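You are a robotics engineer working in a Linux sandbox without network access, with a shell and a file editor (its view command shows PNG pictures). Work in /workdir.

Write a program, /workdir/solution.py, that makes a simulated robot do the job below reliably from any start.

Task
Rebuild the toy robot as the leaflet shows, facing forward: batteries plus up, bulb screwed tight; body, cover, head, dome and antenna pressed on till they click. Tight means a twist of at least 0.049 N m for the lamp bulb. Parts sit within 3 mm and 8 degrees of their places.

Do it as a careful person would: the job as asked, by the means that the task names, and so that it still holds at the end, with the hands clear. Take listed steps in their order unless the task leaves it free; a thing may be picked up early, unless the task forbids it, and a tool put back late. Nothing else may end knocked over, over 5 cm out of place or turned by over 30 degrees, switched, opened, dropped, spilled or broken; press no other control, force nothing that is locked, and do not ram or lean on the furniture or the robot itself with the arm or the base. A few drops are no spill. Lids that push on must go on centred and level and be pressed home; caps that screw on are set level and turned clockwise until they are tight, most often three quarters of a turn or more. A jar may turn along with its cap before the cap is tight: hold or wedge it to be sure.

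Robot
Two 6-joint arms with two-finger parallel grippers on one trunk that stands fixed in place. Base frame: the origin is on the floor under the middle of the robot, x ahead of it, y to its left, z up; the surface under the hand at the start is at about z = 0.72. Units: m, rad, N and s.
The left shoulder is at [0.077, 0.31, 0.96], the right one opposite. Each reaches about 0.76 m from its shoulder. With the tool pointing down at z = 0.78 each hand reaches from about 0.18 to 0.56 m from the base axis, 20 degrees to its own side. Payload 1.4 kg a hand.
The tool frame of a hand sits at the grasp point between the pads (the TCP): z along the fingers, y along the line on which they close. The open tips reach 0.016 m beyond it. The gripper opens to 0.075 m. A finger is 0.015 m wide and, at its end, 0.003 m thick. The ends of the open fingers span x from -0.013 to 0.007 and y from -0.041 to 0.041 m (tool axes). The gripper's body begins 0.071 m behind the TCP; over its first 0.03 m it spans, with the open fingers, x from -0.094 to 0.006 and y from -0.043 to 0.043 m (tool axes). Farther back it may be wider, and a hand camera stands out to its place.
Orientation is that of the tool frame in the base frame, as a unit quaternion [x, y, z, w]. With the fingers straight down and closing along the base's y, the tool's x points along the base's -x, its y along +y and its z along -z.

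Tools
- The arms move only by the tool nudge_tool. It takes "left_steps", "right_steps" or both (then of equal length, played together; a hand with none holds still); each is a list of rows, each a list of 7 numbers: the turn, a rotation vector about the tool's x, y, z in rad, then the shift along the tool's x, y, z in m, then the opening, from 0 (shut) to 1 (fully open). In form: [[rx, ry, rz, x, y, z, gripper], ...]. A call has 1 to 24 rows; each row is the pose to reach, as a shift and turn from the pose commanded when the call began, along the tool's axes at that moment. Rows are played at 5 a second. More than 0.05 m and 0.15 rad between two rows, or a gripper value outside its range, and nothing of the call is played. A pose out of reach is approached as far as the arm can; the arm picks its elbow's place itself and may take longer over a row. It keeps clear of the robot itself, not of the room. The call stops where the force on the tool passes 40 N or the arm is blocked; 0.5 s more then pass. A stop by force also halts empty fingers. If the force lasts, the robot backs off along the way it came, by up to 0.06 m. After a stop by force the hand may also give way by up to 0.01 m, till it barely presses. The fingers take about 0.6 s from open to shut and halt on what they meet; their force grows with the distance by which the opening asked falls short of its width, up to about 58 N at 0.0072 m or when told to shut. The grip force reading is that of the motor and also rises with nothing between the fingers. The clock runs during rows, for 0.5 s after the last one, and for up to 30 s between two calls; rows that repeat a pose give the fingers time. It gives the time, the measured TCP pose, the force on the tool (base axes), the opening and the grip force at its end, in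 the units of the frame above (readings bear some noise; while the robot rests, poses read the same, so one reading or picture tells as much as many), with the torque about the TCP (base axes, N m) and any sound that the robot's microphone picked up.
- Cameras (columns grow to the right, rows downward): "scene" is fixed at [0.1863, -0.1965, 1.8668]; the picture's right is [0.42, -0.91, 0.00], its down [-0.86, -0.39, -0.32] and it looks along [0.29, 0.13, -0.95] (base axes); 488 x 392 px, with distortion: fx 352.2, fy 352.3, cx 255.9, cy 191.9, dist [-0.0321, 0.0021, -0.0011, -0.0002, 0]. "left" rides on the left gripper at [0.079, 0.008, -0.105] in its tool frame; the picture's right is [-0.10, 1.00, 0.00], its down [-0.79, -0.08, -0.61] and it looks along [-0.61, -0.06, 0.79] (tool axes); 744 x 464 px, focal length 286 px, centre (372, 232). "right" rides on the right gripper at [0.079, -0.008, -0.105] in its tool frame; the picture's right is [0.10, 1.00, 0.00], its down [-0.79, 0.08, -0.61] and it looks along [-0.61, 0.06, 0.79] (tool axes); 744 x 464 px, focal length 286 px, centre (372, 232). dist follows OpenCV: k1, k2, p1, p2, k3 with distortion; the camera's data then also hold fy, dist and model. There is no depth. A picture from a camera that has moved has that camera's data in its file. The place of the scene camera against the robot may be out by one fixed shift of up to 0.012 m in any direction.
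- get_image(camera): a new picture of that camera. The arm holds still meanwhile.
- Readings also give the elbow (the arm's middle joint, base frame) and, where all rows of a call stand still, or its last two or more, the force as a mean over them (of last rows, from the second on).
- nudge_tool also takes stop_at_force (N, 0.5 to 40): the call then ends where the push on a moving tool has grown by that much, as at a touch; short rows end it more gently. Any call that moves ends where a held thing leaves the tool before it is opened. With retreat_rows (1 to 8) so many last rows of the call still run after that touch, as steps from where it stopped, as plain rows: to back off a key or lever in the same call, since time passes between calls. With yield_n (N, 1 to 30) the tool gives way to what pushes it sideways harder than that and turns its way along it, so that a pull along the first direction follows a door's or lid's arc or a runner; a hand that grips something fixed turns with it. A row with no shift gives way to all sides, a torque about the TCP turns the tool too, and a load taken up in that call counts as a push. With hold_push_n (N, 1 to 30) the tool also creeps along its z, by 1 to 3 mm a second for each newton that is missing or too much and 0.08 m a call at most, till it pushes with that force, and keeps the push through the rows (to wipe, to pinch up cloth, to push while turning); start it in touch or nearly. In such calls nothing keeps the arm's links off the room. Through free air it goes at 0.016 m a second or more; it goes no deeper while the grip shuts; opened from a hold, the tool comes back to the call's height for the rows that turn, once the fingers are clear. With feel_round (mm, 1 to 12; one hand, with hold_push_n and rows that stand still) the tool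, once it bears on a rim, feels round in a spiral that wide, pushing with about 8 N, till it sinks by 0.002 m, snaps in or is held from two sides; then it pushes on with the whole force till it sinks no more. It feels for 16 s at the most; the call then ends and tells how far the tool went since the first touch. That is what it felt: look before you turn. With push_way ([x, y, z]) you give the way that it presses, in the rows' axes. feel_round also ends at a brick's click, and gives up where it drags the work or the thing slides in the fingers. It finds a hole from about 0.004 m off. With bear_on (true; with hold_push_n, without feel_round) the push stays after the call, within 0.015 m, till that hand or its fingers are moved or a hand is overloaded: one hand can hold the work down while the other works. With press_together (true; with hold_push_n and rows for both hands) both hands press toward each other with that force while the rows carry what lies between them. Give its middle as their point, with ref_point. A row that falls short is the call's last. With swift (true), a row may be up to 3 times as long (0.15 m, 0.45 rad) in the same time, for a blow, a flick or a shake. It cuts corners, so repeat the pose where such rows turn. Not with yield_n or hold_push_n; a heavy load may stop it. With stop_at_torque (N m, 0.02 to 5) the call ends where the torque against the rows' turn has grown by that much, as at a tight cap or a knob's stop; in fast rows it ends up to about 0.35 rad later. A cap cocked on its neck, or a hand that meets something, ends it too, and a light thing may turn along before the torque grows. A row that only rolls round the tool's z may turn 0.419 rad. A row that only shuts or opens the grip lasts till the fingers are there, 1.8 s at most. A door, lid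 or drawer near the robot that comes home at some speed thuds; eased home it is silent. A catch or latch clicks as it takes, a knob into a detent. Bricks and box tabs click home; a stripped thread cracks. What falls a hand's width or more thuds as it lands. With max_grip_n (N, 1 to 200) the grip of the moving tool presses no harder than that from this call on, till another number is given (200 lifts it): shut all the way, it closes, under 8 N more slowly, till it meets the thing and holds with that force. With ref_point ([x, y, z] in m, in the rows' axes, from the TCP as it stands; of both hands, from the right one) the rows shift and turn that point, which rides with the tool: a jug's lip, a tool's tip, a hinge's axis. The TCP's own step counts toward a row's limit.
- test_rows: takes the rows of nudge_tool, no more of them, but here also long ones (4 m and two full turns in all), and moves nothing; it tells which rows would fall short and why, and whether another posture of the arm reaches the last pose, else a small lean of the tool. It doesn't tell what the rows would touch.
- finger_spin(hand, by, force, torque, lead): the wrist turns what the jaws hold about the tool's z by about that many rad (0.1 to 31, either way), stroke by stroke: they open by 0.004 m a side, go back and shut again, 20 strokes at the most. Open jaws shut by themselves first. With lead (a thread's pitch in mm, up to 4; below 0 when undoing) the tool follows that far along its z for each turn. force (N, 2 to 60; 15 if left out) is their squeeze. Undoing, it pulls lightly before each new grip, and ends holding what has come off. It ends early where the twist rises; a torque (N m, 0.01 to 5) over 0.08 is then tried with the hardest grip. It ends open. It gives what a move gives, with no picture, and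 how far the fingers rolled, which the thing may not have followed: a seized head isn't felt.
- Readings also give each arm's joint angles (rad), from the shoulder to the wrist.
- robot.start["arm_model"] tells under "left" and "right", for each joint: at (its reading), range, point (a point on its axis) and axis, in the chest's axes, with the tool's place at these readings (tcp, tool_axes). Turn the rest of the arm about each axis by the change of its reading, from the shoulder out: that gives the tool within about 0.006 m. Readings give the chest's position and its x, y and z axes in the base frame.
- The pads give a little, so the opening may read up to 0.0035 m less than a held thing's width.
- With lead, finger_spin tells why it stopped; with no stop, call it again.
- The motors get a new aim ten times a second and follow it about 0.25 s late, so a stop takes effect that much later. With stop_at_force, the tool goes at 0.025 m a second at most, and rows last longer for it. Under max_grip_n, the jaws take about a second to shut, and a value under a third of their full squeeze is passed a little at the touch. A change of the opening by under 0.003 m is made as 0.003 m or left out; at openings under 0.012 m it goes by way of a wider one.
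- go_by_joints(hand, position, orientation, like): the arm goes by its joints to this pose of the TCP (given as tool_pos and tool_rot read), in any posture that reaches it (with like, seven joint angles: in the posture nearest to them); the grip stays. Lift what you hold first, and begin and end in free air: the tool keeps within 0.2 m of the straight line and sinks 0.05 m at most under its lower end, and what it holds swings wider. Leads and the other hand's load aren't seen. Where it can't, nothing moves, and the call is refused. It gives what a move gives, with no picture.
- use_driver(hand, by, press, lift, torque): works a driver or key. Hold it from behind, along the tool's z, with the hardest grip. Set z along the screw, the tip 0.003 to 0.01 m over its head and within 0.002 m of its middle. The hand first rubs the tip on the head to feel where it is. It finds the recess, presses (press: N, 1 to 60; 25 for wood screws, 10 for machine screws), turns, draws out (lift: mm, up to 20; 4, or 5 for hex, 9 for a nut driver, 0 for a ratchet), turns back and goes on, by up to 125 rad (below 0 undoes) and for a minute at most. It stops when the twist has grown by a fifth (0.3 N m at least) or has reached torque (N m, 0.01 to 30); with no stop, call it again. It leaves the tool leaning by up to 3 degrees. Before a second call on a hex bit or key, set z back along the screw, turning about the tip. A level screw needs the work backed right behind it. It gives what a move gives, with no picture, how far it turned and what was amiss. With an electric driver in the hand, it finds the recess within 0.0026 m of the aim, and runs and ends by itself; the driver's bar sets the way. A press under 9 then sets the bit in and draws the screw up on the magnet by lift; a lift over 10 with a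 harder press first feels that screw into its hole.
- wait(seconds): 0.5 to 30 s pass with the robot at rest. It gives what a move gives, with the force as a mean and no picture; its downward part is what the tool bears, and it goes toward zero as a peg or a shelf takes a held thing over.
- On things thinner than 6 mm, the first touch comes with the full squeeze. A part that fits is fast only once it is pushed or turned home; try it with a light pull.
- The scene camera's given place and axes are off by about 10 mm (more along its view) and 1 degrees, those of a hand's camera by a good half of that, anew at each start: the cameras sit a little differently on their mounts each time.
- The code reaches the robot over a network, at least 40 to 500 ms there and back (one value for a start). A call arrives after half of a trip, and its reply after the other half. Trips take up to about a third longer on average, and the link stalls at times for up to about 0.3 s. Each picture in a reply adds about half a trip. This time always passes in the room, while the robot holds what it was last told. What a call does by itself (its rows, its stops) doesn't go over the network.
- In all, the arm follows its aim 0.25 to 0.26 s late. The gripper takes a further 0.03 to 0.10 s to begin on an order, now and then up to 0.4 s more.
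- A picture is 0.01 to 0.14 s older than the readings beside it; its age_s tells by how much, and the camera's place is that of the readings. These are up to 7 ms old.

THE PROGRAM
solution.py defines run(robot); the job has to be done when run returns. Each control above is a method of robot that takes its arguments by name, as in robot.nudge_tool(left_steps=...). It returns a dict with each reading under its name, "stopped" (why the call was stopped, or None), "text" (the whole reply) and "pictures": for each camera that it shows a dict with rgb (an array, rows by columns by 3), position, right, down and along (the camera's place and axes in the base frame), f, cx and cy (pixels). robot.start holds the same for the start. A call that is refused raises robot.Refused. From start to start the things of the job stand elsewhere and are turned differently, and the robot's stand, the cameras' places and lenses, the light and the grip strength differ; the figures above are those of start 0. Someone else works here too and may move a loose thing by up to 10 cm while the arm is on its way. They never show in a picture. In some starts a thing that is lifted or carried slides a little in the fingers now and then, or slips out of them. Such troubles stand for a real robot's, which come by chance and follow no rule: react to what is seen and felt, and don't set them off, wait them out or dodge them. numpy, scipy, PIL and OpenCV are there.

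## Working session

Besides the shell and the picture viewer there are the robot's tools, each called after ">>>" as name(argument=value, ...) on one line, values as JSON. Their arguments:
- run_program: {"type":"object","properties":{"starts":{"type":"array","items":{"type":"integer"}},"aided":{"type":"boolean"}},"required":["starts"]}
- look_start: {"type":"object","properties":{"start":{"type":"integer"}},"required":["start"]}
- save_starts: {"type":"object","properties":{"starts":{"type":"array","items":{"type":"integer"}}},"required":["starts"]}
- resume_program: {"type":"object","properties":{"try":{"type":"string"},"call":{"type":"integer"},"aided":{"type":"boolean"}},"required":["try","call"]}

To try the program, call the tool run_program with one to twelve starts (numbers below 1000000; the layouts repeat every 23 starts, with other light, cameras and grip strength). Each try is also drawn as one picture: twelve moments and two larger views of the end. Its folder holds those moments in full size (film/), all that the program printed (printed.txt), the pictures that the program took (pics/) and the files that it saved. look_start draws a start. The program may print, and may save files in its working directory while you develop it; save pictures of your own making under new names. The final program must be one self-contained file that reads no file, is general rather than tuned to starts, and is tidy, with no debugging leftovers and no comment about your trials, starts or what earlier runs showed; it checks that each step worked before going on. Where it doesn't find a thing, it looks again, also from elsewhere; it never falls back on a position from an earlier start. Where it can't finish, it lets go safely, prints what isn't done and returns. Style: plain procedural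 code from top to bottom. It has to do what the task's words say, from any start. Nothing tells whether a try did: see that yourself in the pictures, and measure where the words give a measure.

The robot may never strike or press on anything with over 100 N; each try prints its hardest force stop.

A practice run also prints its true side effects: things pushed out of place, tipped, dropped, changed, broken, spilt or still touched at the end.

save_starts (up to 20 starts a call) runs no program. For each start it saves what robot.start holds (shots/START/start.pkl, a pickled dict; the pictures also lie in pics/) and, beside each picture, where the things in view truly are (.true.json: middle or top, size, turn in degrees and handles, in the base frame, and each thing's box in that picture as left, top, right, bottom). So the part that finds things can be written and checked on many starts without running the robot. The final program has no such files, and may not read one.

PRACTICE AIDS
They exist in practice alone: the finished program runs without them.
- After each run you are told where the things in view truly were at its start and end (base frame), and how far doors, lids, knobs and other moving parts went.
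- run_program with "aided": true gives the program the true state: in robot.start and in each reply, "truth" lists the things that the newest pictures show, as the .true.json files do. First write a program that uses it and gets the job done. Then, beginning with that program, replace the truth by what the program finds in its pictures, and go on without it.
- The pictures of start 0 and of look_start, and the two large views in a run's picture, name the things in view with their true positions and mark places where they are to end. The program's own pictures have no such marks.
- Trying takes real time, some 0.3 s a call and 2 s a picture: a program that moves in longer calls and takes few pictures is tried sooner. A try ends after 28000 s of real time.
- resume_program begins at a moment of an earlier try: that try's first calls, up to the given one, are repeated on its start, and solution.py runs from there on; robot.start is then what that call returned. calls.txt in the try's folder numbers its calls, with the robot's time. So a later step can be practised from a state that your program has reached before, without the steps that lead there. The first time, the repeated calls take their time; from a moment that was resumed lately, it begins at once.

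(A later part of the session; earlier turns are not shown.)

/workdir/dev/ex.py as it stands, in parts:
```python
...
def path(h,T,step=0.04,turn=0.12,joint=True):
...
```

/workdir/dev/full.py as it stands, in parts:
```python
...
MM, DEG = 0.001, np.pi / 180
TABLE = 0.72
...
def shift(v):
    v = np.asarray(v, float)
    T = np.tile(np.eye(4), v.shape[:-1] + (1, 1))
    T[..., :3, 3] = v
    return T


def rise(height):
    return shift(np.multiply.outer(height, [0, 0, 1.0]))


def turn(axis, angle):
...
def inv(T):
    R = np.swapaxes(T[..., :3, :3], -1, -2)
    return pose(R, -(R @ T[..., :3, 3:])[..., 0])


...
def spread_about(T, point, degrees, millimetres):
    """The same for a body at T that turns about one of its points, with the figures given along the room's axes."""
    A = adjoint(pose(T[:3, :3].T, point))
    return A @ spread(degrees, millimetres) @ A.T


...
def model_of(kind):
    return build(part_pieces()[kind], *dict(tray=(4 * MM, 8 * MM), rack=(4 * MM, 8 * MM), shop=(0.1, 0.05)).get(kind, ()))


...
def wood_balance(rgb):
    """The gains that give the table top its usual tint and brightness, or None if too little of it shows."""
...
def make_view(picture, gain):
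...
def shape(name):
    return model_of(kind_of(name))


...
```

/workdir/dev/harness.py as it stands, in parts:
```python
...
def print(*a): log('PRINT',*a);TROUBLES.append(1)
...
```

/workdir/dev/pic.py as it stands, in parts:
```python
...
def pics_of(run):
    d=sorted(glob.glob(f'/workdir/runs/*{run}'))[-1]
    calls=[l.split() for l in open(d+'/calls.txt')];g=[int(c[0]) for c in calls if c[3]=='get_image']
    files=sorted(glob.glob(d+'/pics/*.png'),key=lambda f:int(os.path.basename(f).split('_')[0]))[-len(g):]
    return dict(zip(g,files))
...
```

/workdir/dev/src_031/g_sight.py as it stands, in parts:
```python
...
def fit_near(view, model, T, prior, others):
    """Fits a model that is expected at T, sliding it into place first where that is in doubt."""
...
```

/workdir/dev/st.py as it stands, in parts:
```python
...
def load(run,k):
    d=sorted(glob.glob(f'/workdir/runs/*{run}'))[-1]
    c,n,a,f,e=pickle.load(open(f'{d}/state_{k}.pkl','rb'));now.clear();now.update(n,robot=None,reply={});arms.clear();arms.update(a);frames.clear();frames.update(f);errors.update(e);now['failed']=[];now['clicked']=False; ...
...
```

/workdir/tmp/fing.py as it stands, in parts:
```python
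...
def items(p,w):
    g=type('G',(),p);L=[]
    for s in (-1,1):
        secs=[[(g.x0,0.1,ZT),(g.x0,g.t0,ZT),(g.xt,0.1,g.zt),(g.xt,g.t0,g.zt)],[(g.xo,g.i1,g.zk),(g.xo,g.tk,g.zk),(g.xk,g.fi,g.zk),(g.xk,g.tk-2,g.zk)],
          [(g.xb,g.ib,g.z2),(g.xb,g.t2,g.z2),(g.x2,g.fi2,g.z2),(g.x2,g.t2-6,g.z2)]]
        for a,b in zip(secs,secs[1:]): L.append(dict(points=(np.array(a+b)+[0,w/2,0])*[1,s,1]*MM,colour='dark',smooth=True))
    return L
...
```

View /workdir/tmp/m.png

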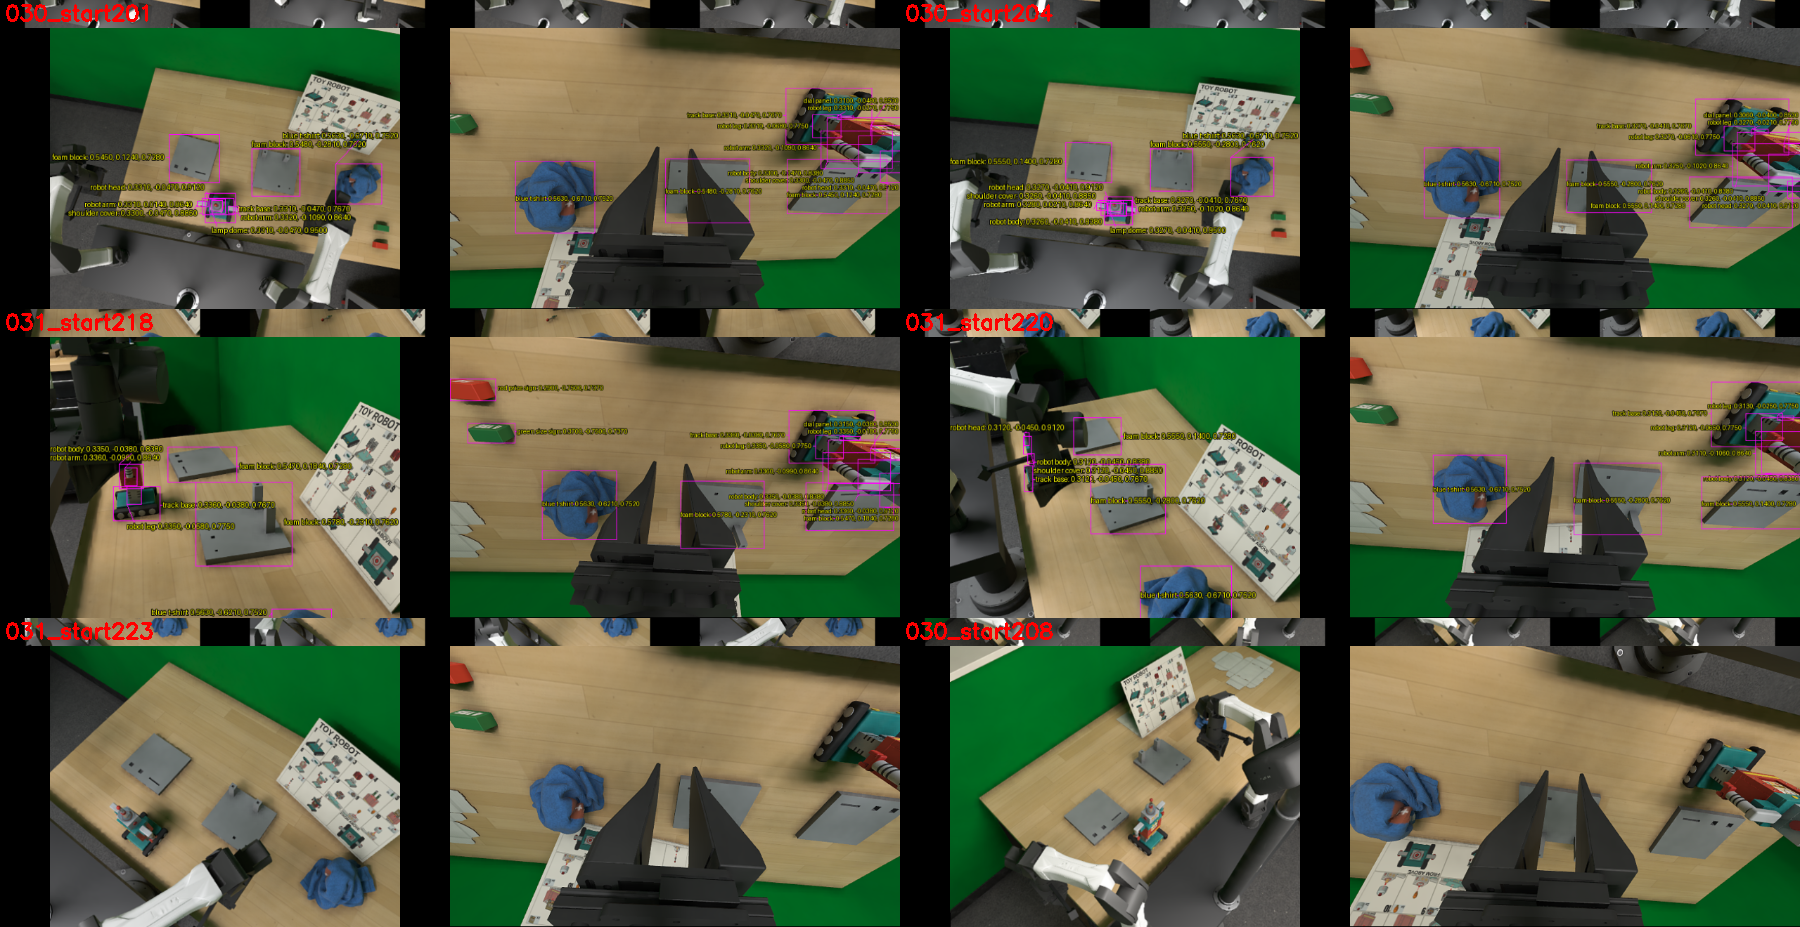

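```bash
cd /workdir; head -c 1500 runs/031_start214/calls.txt; echo; for r in runs/031_start2*; do echo $r snaps $(grep -c -i "snap" $r/calls.txt) pop $(grep -c -i "pop" $r/calls.txt) thud $(grep -c -i "thud" $r/calls.txt) crack $(grep -c -i "crack" $r/calls.txt); done; cat dev/seq.py; cat dev/pic.py
```

```text
1 0.2 s test_rows
2 3.2 s nudge_tool
3 4.2 s nudge_tool
4 4.5 s get_image
5 6.2 s nudge_tool
6 6.5 s get_image
7 8.2 s nudge_tool
8 8.5 s test_rows
9 11.3 s nudge_tool
10 12.2 s nudge_tool
11 12.5 s get_image
12 14.0 s nudge_tool
13 14.3 s get_image
14 15.8 s nudge_tool
15 16.2 s test_rows
16 19.6 s nudge_tool
17 19.9 s get_image
18 23.5 s test_rows
19 26.3 s nudge_tool
20 26.6 s get_image
21 30.6 s test_rows
22 32.9 s nudge_tool
23 33.3 s get_image
24 34.7 s test_rows
25 38.1 s nudge_tool
26 38.4 s get_image
27 39.1 s test_rows
28 42.0 s nudge_tool
29 42.4 s get_image
30 43.2 s test_rows
31 46.0 s nudge_tool
32 46.3 s get_image
33 47.3 s test_rows
34 51.1 s nudge_tool
35 51.4 s test_rows
36 54.6 s nudge_tool
37 54.9 s get_image
38 55.7 s test_rows
39 58.6 s nudge_tool
40 58.9 s get_image
41 59.8 s test_rows
42 62.2 s nudge_tool
43 62.4 s get_image
44 63.2 s test_rows
45 66.3 s nudge_tool
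46 66.6 s get_image
47 67.3 s test_rows
48 70.5 s nudge_tool
49 70.8 s get_image
50 71.7 s test_rows
51 74.6 s nudge_tool
52 74.9 s get_image
53 75.7 s test_rows
54 79.0 s nudge_tool
55 79.3 s test_rows
56 83.7 s nudge_tool
57 84.0 s get_image
58 85.8 s nudge_tool
59 86.1 s test_rows
60 91.3 s nudge_tool
61 91.6 s get_image
62 94.1 s nudge_tool
63 97.5 s nudge_tool
64 99.1 s nudge_tool
65 102.3 s nudge_tool
66 102.6 s get_image
67 103.4 s test_rows
68 109.0 s nudge_tool
69 110.5 s nudge_tool
70 110.8 s get_image
71 113.9 s nudge_tool
72 115.3 s nudge_tool
73 116.5 s nudge_tool
74 119.5 s nud
runs/031_start212 snaps 0 pop 0 thud 0 crack 0
runs/031_start213 snaps 0 pop 0 thud 0 crack 0
runs/031_start214 snaps 0 pop 0 thud 0 crack 0
runs/031_start215 snaps 0 pop 0 thud 0 crack 0
runs/031_start216 snaps 0 pop 0 thud 0 crack 0
runs/031_start217 snaps 0 pop 0 thud 0 crack 0
runs/031_start218 snaps 0 pop 0 thud 0 crack 0
runs/031_start219 snaps 0 pop 0 thud 0 crack 0
runs/031_start220 snaps 0 pop 0 thud 0 crack 0
runs/031_start221 snaps 0 pop 0 thud 0 crack 0
runs/031_start222 snaps 0 pop 0 thud 0 crack 0
runs/031_start223 snaps 0 pop 0 thud 0 crack 0
import sys,glob,cv2,numpy as np,os
# usage: seq.py RUN t0 t1 [n] [cols] : montage of the program's pictures between two sim times
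d=sorted(glob.glob(f'/workdir/runs/*{sys.argv[1]}'))[-1];t0,t1=float(sys.argv[2]),float(sys.argv[3]);n=int(sys.argv[4]) if len(sys.argv)>4 else 12;cols=int(sys.argv[5]) if len(sys.argv)>5 else 4
calls=[l.split() for l in open(d+'/calls.txt')];g=[(int(c[0]),float(c[1])) for c in calls if c[3]=='get_image']
files=sorted(glob.glob(d+'/pics/*.png'),key=lambda f:int(os.path.basename(f).split('_')[0]))[-len(g):]
s=[(c,t,f) for (c,t),f in zip(g,files) if t0<=t<=t1];print(len(s),'pictures')
if len(s)>n: s=[s[i] for i in np.linspace(0,len(s)-1,n).astype(int)]
w=1600//cols;ims=[]
for c,t,f in s:
    im=cv2.resize(cv2.imread(f),(w,w*464//744),interpolation=cv2.INTER_AREA);cv2.putText(im,f'{c} {t:.0f}s {os.path.basename(f)[-9:-4]}',(4,16),0,.55,(0,255,255),2);ims.append(im)
while len(ims)%cols: ims.append(ims[0]*0)
cv2.imwrite('/workdir/tmp/m.png',np.vstack([np.hstack(ims[i:i+cols]) for i in range(0,len(ims),cols)]))
import sys,glob,cv2,numpy as np,os,json
def pics_of(run):
    d=sorted(glob.glob(f'/workdir/runs/*{run}'))[-1]
    calls=[l.split() for l in open(d+'/calls.txt')];g=[int(c[0]) for c in calls if c[3]=='get_image']
    files=sorted(glob.glob(d+'/pics/*.png'),key=lambda f:int(os.path.basename(f).split('_')[0]))[-len(g):]
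    return dict(zip(g,files))
if __name__=='__main__':
    P=pics_of(sys.argv[1]);ims=[]
    for c in sys.argv[2:]:
        im=cv2.imread(P[int(c)]);cv2.putText(im,c,(4,20),0,.7,(0,255,255),2);ims.append(im)
    if len(ims)%2 and len(ims)>1: ims.append(ims[0]*0)
    cv2.imwrite('/workdir/tmp/m.png',np.vstack([np.hstack(ims[i:i+2]) for i in range(0,len(ims),2)]))
```

```bash
cd /workdir; cat > dev/last.py <<'E'
import sys,cv2,numpy as np
sys.path.insert(0,'/workdir/dev');from pic import pics_of
rows=[]
for r in sys.argv[1:]:
    P=pics_of(r);ims=[]
    for c in sorted(P)[-4:]:
        im=cv2.resize(cv2.imread(P[c]),(465,290),interpolation=cv2.INTER_AREA);cv2.putText(im,f'{r} {c}',(4,16),0,.5,(0,255,255),2);ims.append(im)
    rows.append(np.hstack(ims))
cv2.imwrite('/workdir/tmp/m.png',np.vstack(rows))
E
python dev/last.py start218 start220 start223 start214
```

```text
(no output)
```

View /workdir/tmp/m.png

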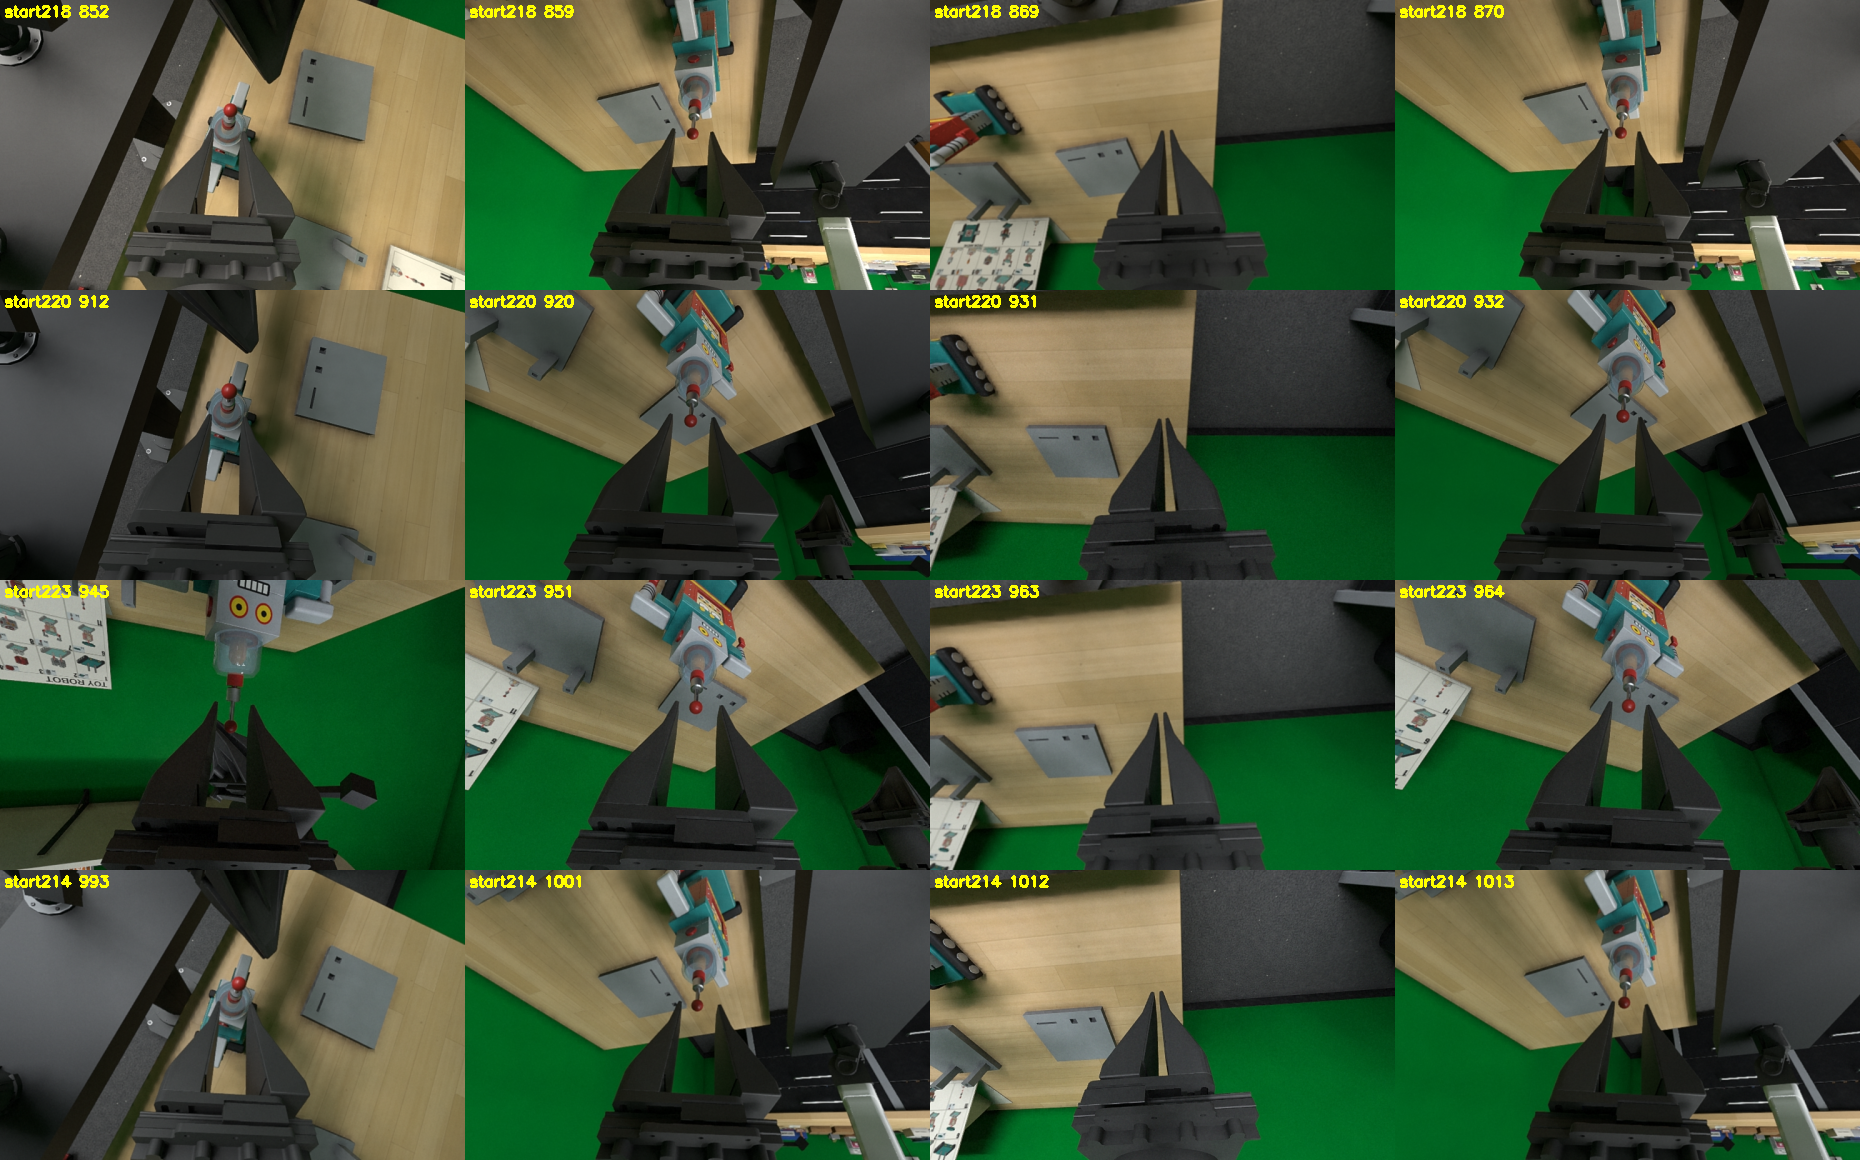

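```bash
cd /workdir; ls runs/031_start214/film; python - <<'E'
import cv2,glob,numpy as np
fs=sorted(glob.glob('runs/031_start214/film/*.png'))[8:]
ims=[]
for f in fs:
    im=cv2.imread(f);print(im.shape);h,w=im.shape[:2]
    c=im[int(h*.45):int(h*.85),int(w*.35):int(w*.68)]
    c=cv2.resize(c,(450,450),interpolation=cv2.INTER_CUBIC);cv2.putText(c,f[-12:-4],(4,20),0,.7,(0,255,255),2);ims.append(c)
cv2.imwrite('tmp/a.png',np.hstack(ims))
E
python dev/seq.py start214 1100 2162 24 4
```

```text
00_0s.png
01_51s.png
02_115s.png
03_189s.png
04_298s.png
05_475s.png
06_732s.png
07_902s.png
08_1116s.png
09_1376s.png
10_1790s.png
11_2162s.png
(400, 640, 3)
(400, 640, 3)
(400, 640, 3)
(400, 640, 3)
122 pictures
```

View /workdir/tmp/a.png

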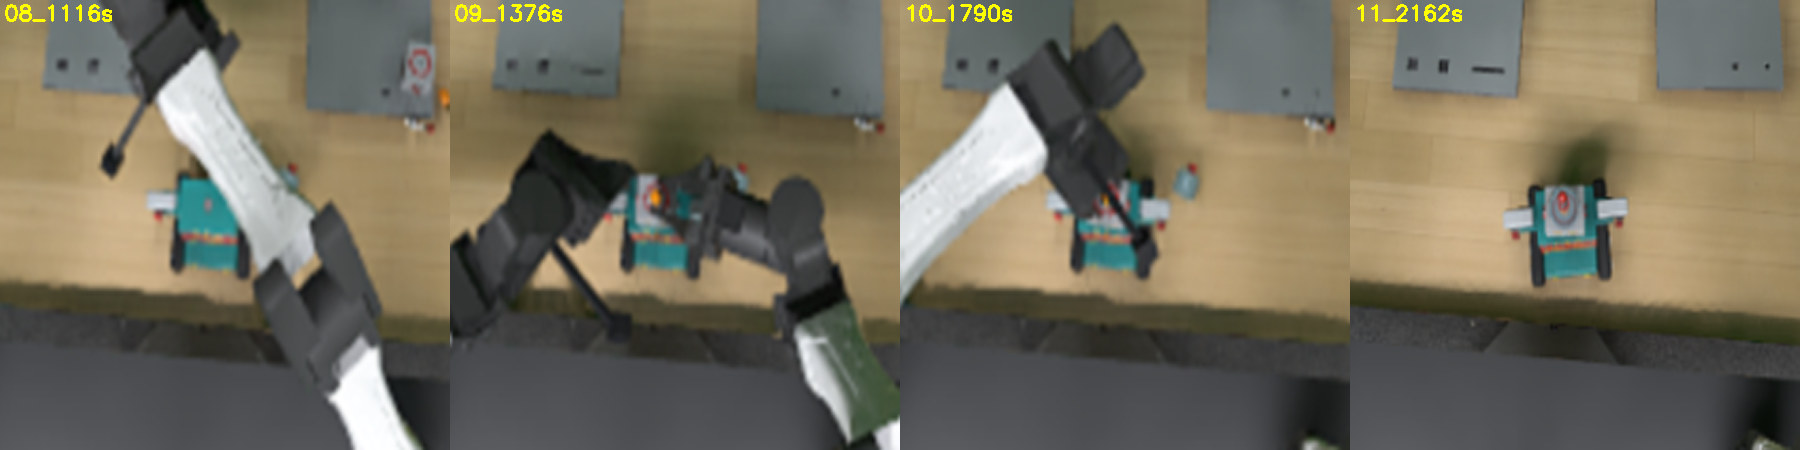

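View /workdir/tmp/m.png

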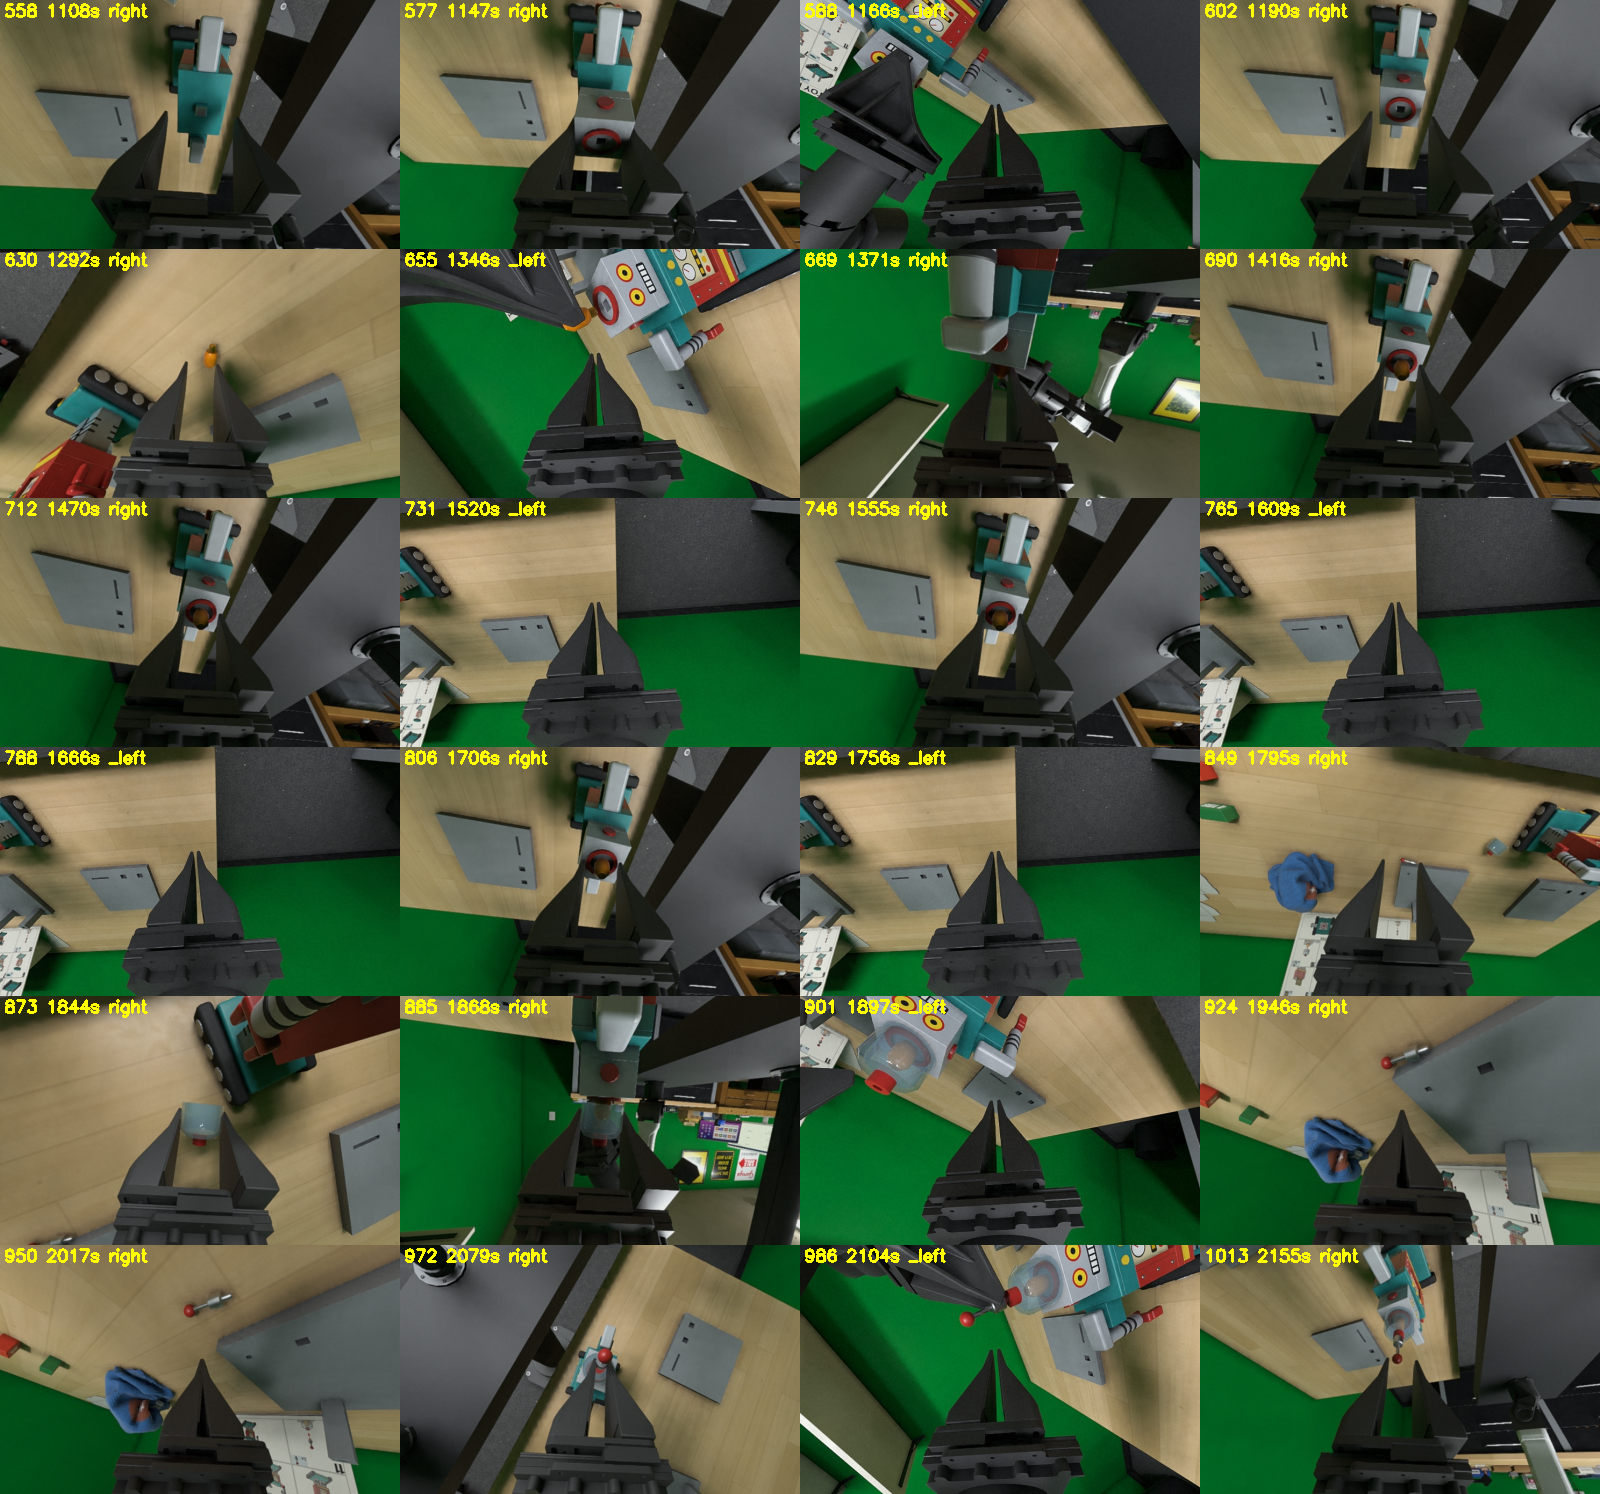

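```bash
cd /workdir; python dev/seq.py start214 1790 1868 12 3; awk '$2>1790 && $2<1870' runs/031_start214/calls.txt | awk '{printf "%s:%s:%s ",$1,$2,substr($4,1,5)}'
```

```text
12 pictures
847:1790.2:nudge 848:1794.4:nudge 849:1794.7:get_i 850:1795.1:get_i 851:1798.3:nudge 852:1800.7:nudge 853:1802.9:nudge 854:1809.2:nudge 855:1810.3:go_by 856:1811.6:nudge 857:1811.9:get_i 858:1812.3:get_i 859:1813.5:test_ 860:1819.0:nudge 861:1820.6:nudge 862:1820.9:test_ 863:1824.9:nudge 864:1825.2:get_i 865:1827.0:nudge 866:1827.3:test_ 867:1832.5:nudge 868:1832.8:get_i 869:1835.3:nudge 870:1838.5:nudge 871:1840.7:nudge 872:1843.5:nudge 873:1843.8:get_i 874:1844.8:test_ 875:1850.5:nudge 876:1853.1:nudge 877:1853.4:get_i 878:1857.1:nudge 879:1857.5:test_ 880:1862.5:nudge 881:1862.8:get_i 882:1863.3:get_i 883:1867.0:nudge 884:1867.2:get_i 885:1867.8:get_i 
```

View /workdir/tmp/m.png

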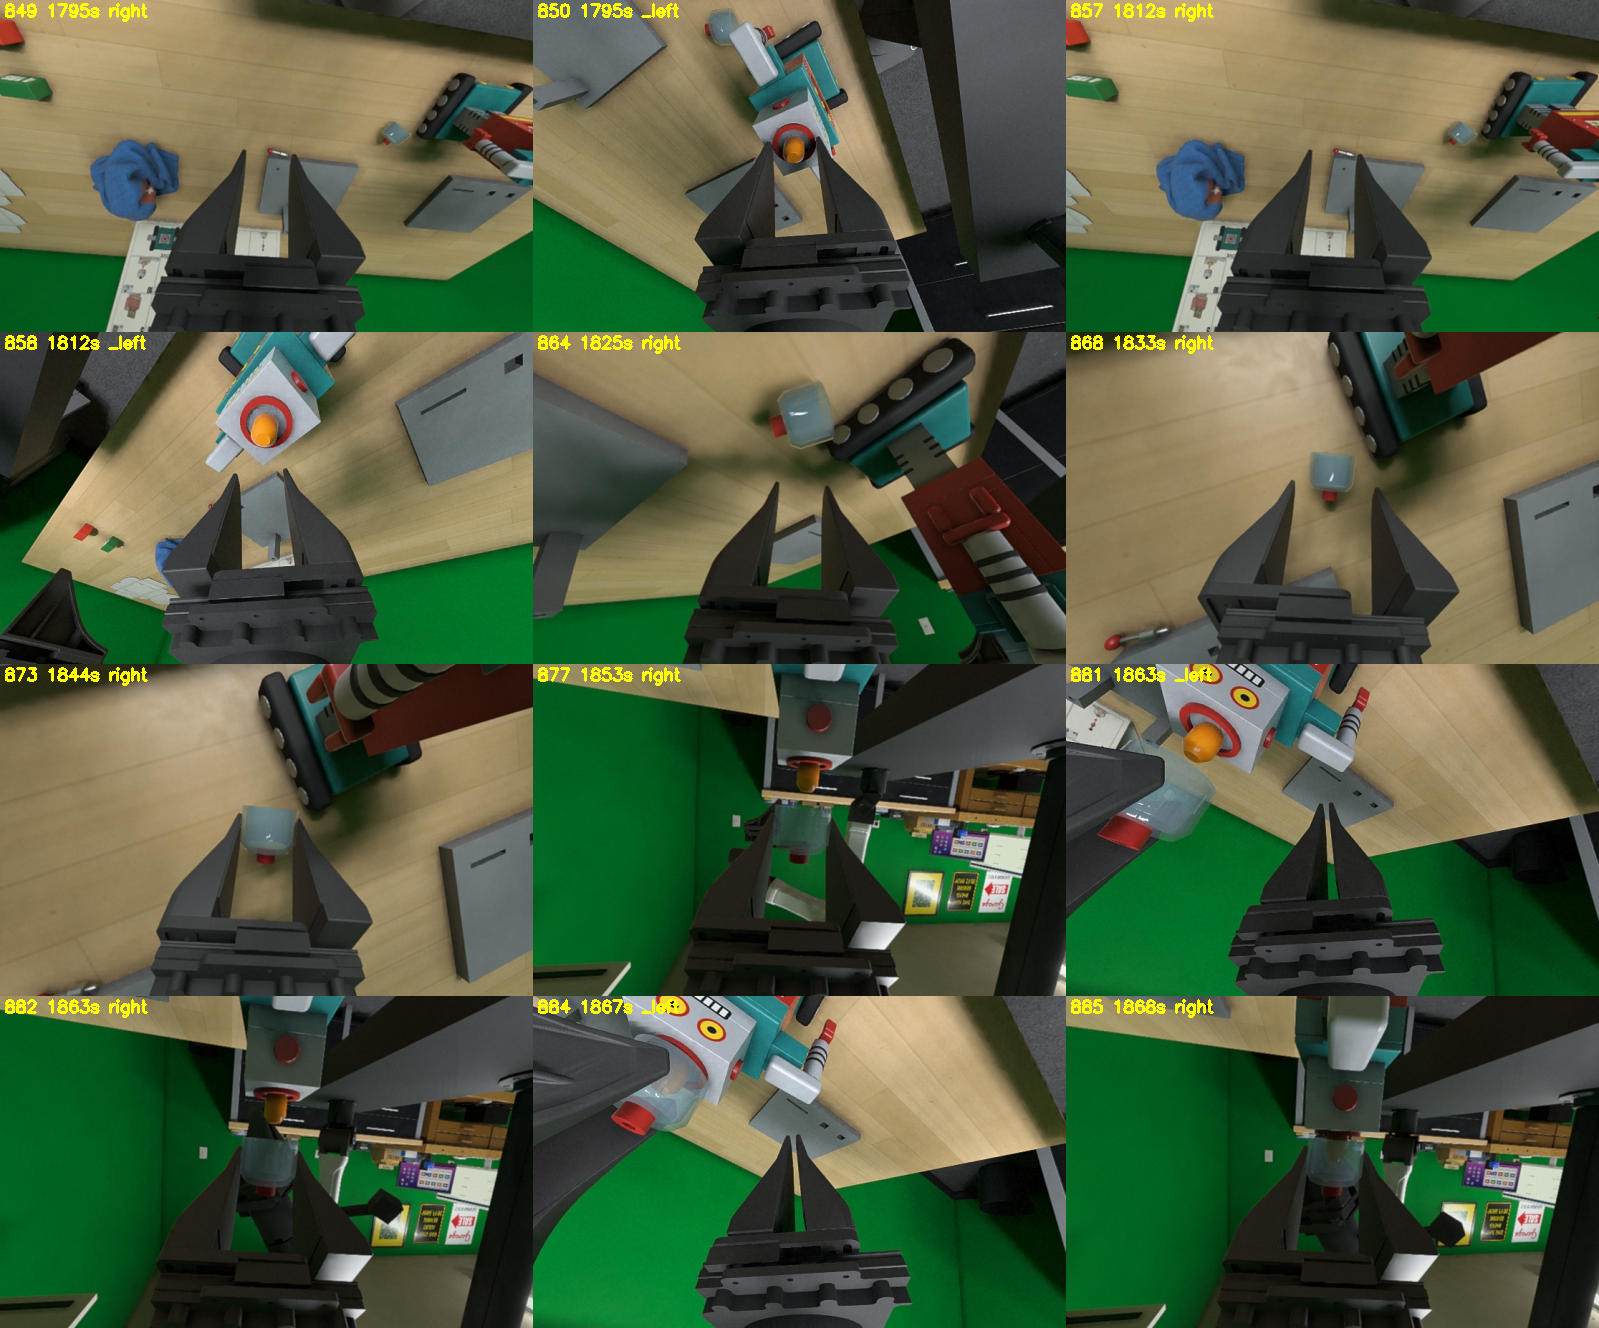

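```bash
cd /workdir; sed -n '/^def make_view/,/^def /p;/^def fit_near/,/^def /p' src/c_vision.py src/g_sight.py | head -90; sed -n '/^def take_view/,/^def /p' src/g_sight.py; ls runs/031_start214/pics | tail -4; cat runs/031_start214/pics/$(ls runs/031_start214/pics | grep json | tail -1)
```

```text
def make_view(picture, gain):
    soft = cv2.GaussianBlur(picture['rgb'].astype(np.float32) * np.float32(gain), (0, 0), 0.6)
    level = np.sqrt(cv2.GaussianBlur(soft, (0, 0), 2.0) / 110 + 0.12)
    gx, gy = (cv2.Scharr(soft, -1, *order, scale=1 / 32) / level for order in ((1, 0), (0, 1)))
    grain = max(1.6, 2.2 * float(np.percentile(np.linalg.norm(gx[::3, ::3], axis=2), 35)))
    return dict(gx=gx, gy=gy, grain=grain, colours=colour_maps(soft), f=picture['f'],
                centre=np.array([picture['cx'], picture['cy']]) - 0.5, size=np.array(soft.shape[1::-1]))


def project(view, points):
def fit_near(view, model, T, prior, others):
    """Fits a model that is expected at T, sliding it into place first where that is in doubt."""
    A = adjoint(shift(-model['middle']))
    about = A @ prior @ A.T
    scale = view['f'] / apply(T, model['middle'])[2]
    aside = scale * np.sqrt(np.trace((T[:3, :3] @ about[3:, 3:] @ T[:3, :3].T)[:2, :2]))
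    turned = scale * model['radius'] * np.sqrt(np.trace(about[:3, :3]) / 6)
    starts = [T] * int(aside < 4) + [start for _, start in slide(view, model, T, 3 * aside + 4, others, 2) if aside > 1.5]
    widths = [width for width in (6, 4) if width < 2 * turned] + [2.5, 1.4, 0.8]
    return max((fit(view, model, start, prior, others, T, widths) for start in starts or [T]), key=lambda found: found['score'])


def might_move(name):
def take_view(hand):
    picture = now['robot'].get_image(camera=hand)['pictures'][hand]
    gain = wood_balance(picture['rgb'])
    arms[hand]['gain'] = arms[hand]['gain'] if gain is None else gain
    return make_view(picture, arms[hand]['gain'])


def look(hand, names=None):
995_right.json
995_right.png
998_right.json
998_right.png
{"position": [0.412, -0.289, 0.8396], "right": [0.8766, 0.481, -0.0168], "down": [0.2386, -0.4041, 0.883], "along": [0.4178, -0.7781, -0.469], "f": 286.3, "cx": 372.0, "cy": 232.0, "age_s": 0.038}
```

```bash
cd /workdir; export OMP_NUM_THREADS=1 OPENBLAS_NUM_THREADS=1; sed -n '/^def screens_round/,/^def /p' src/g_sight.py; cat > dev/yawtrack.py <<'E'
exec(open('/workdir/dev/st.py').read())
import json
sys.path.insert(0,'/workdir/dev');from pic import pics_of
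P=pics_of('start214');gain={}
toy=shift([.308,-.05,TABLE])@turn(2,-86*DEG)
poses=dict(base=toy,body=toy@rise(.08),cover=toy@rise(.15),head=toy@rise(.17),tray=shift([.555,.14,TABLE])@turn(2,-90*DEG))
for c in sorted(P):
    if c<800: continue
    j=json.load(open(P[c][:-3]+'json'));rgb=np.ascontiguousarray(cv2.imread(P[c])[:,:,::-1]);h=P[c][-9:-4]
    g=wood_balance(rgb);gain[h]=g if g is not None else gain.get(h,np.ones(3))
    v=make_view(dict(rgb=rgb,**j),gain[h]);eye=np.eye(4);eye[:3]=np.c_[j['right'],j['down'],j['along'],j['position']]
    U,_,V=np.linalg.svd(eye[:3,:3]);eye[:3,:3]=U@V
    out={}
    for n in ('tray','base','body','head'):
        m=model_of(n)
        try: f=fit_near(v,m,inv(eye)@poses[n],spread_about(np.eye(4),m['middle'],5,14),[(model_of(o),inv(eye)@poses[o]) for o in poses if o!=n and o!='tray'][:0])
        except Exception as e: continue
        if f['score']>.5 and f['shown']>40: out[n]=(eye@f['pose'],f['score'])
    yaw=lambda T:np.degrees(np.arctan2(T[1,0],T[0,0]))
    print(c,h,' '.join(f"{n}:{yaw(T):.1f}@{(T[:2,3]*1e3).round()}({s:.2f})" for n,(T,s) in out.items()),flush=True)
E
timeout 500 python dev/yawtrack.py
```

```text
def screens_round(hand, name):
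    return screens_for(where(hand + ' camera'), name, middle_of(name), shape(name)['radius'])


def sight(view, hand, name):
805 _left tray:-90.5@[547. 132.](0.90) base:-91.1@[302. -49.](0.80)
806 right tray:-91.3@[551. 132.](0.92) head:-96.6@[308. -42.](0.66)
813 _left tray:-90.5@[547. 132.](0.90) base:-91.1@[302. -49.](0.79)
814 right tray:-91.4@[551. 132.](0.92) head:-95.1@[308. -42.](0.67)
821 _left tray:-90.5@[547. 132.](0.90) base:-91.1@[302. -49.](0.79)
822 right tray:-91.4@[551. 131.](0.92) head:-96.6@[308. -43.](0.67)
829 _left tray:-90.5@[547. 132.](0.90) base:-91.1@[302. -49.](0.80)
830 right tray:-91.5@[552. 131.](0.92) head:-94.8@[308. -43.](0.67)
834 _left tray:-90.5@[547. 132.](0.90) base:-91.1@[302. -49.](0.80)
835 right tray:-91.5@[551. 129.](0.93) head:-94.6@[307. -44.](0.70)
841 _left tray:-91.4@[558. 132.](0.68) head:-94.2@[316. -46.](0.73)
849 right tray:-91.6@[569. 143.](0.88) body:-95.5@[317. -58.](0.53)
850 _left tray:-91.8@[553. 135.](0.65) head:-94.6@[315. -46.](0.71)
857 right tray:-91.5@[569. 142.](0.89) body:-87.7@[317. -27.](0.50)
858 _left tray:-90.4@[554. 134.](0.94) head:-85.6@[304. -59.](0.73)
864 right base:-83.1@[306. -45.](0.64) body:-81.6@[309. -45.](0.71)
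868 right tray:-93.1@[558. 110.](0.72) base:-83.5@[310. -52.](0.53)
873 right tray:-92.7@[557. 137.](0.70) body:-79.7@[312. -44.](0.65)
877 right head:-85.5@[297. -50.](0.75)
881 _left tray:-93.9@[568. 140.](0.62) head:-85.6@[312. -57.](0.72)
882 right head:-85.5@[297. -50.](0.75)
884 _left tray:-91.4@[551. 135.](0.67) head:-85.5@[312. -56.](0.67)
885 right head:-85.0@[298. -50.](0.75)
891 _left tray:-91.4@[551. 135.](0.67) head:-85.3@[312. -56.](0.64)
892 right head:-81.2@[297. -52.](0.73)
895 _left tray:-93.3@[567. 139.](0.62) head:-85.5@[312. -56.](0.64)
896 right head:-81.4@[297. -52.](0.74)
901 _left tray:-93.6@[567. 140.](0.60) head:-85.5@[312. -56.](0.70)
902 right head:-85.2@[297. -50.](0.77)
908 right tray:-91.1@[559. 133.](0.73) head:-86.3@[307. -53.](0.67)
919 _left tray:-90.4@[547. 133.](0.89) base:-82.4@[294. -58.](0.84)
920 right tray:-91.3@[560. 133.](0.81) base:-83.3@[305. -56.](0.50) head:-86.4@[307. -54.](0.67)
924 right 
927 right tray:-87.5@[577. 154.](0.78)
930 right 
933 right 
943 right 
947 right tray:-91.2@[563. 154.](0.88)
950 right 
953 right tray:-87.9@[577. 155.](0.76)
956 right 
961 right base:-79.8@[326. -32.](0.61) head:-83.4@[ 356. -108.](0.59)
968 right base:-86.1@[308. -48.](0.55) body:-82.0@[309. -45.](0.65)
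972 right tray:-91.0@[549. 126.](0.95)
976 _left tray:-90.0@[567. 138.](0.84) head:-84.9@[316. -57.](0.70)
977 right tray:-91.0@[549. 126.](0.96)
979 _left tray:-90.0@[567. 138.](0.83) head:-84.9@[316. -57.](0.69)
980 right tray:-91.3@[551. 125.](0.95)
986 _left tray:-90.0@[567. 138.](0.84) head:-84.9@[316. -57.](0.69)
987 right tray:-91.0@[550. 127.](0.95)
992 _left tray:-90.0@[567. 138.](0.84) head:-84.9@[316. -57.](0.69)
993 right tray:-91.1@[549. 126.](0.94) head:-86.2@[303. -57.](0.55)
1001 right tray:-91.3@[553. 134.](0.88) head:-85.8@[302. -52.](0.68)
1012 _left tray:-90.4@[547. 132.](0.90) base:-82.5@[293. -58.](0.84)
1013 right tray:-91.5@[554. 132.](0.88) head:-86.2@[303. -53.](0.68)
```

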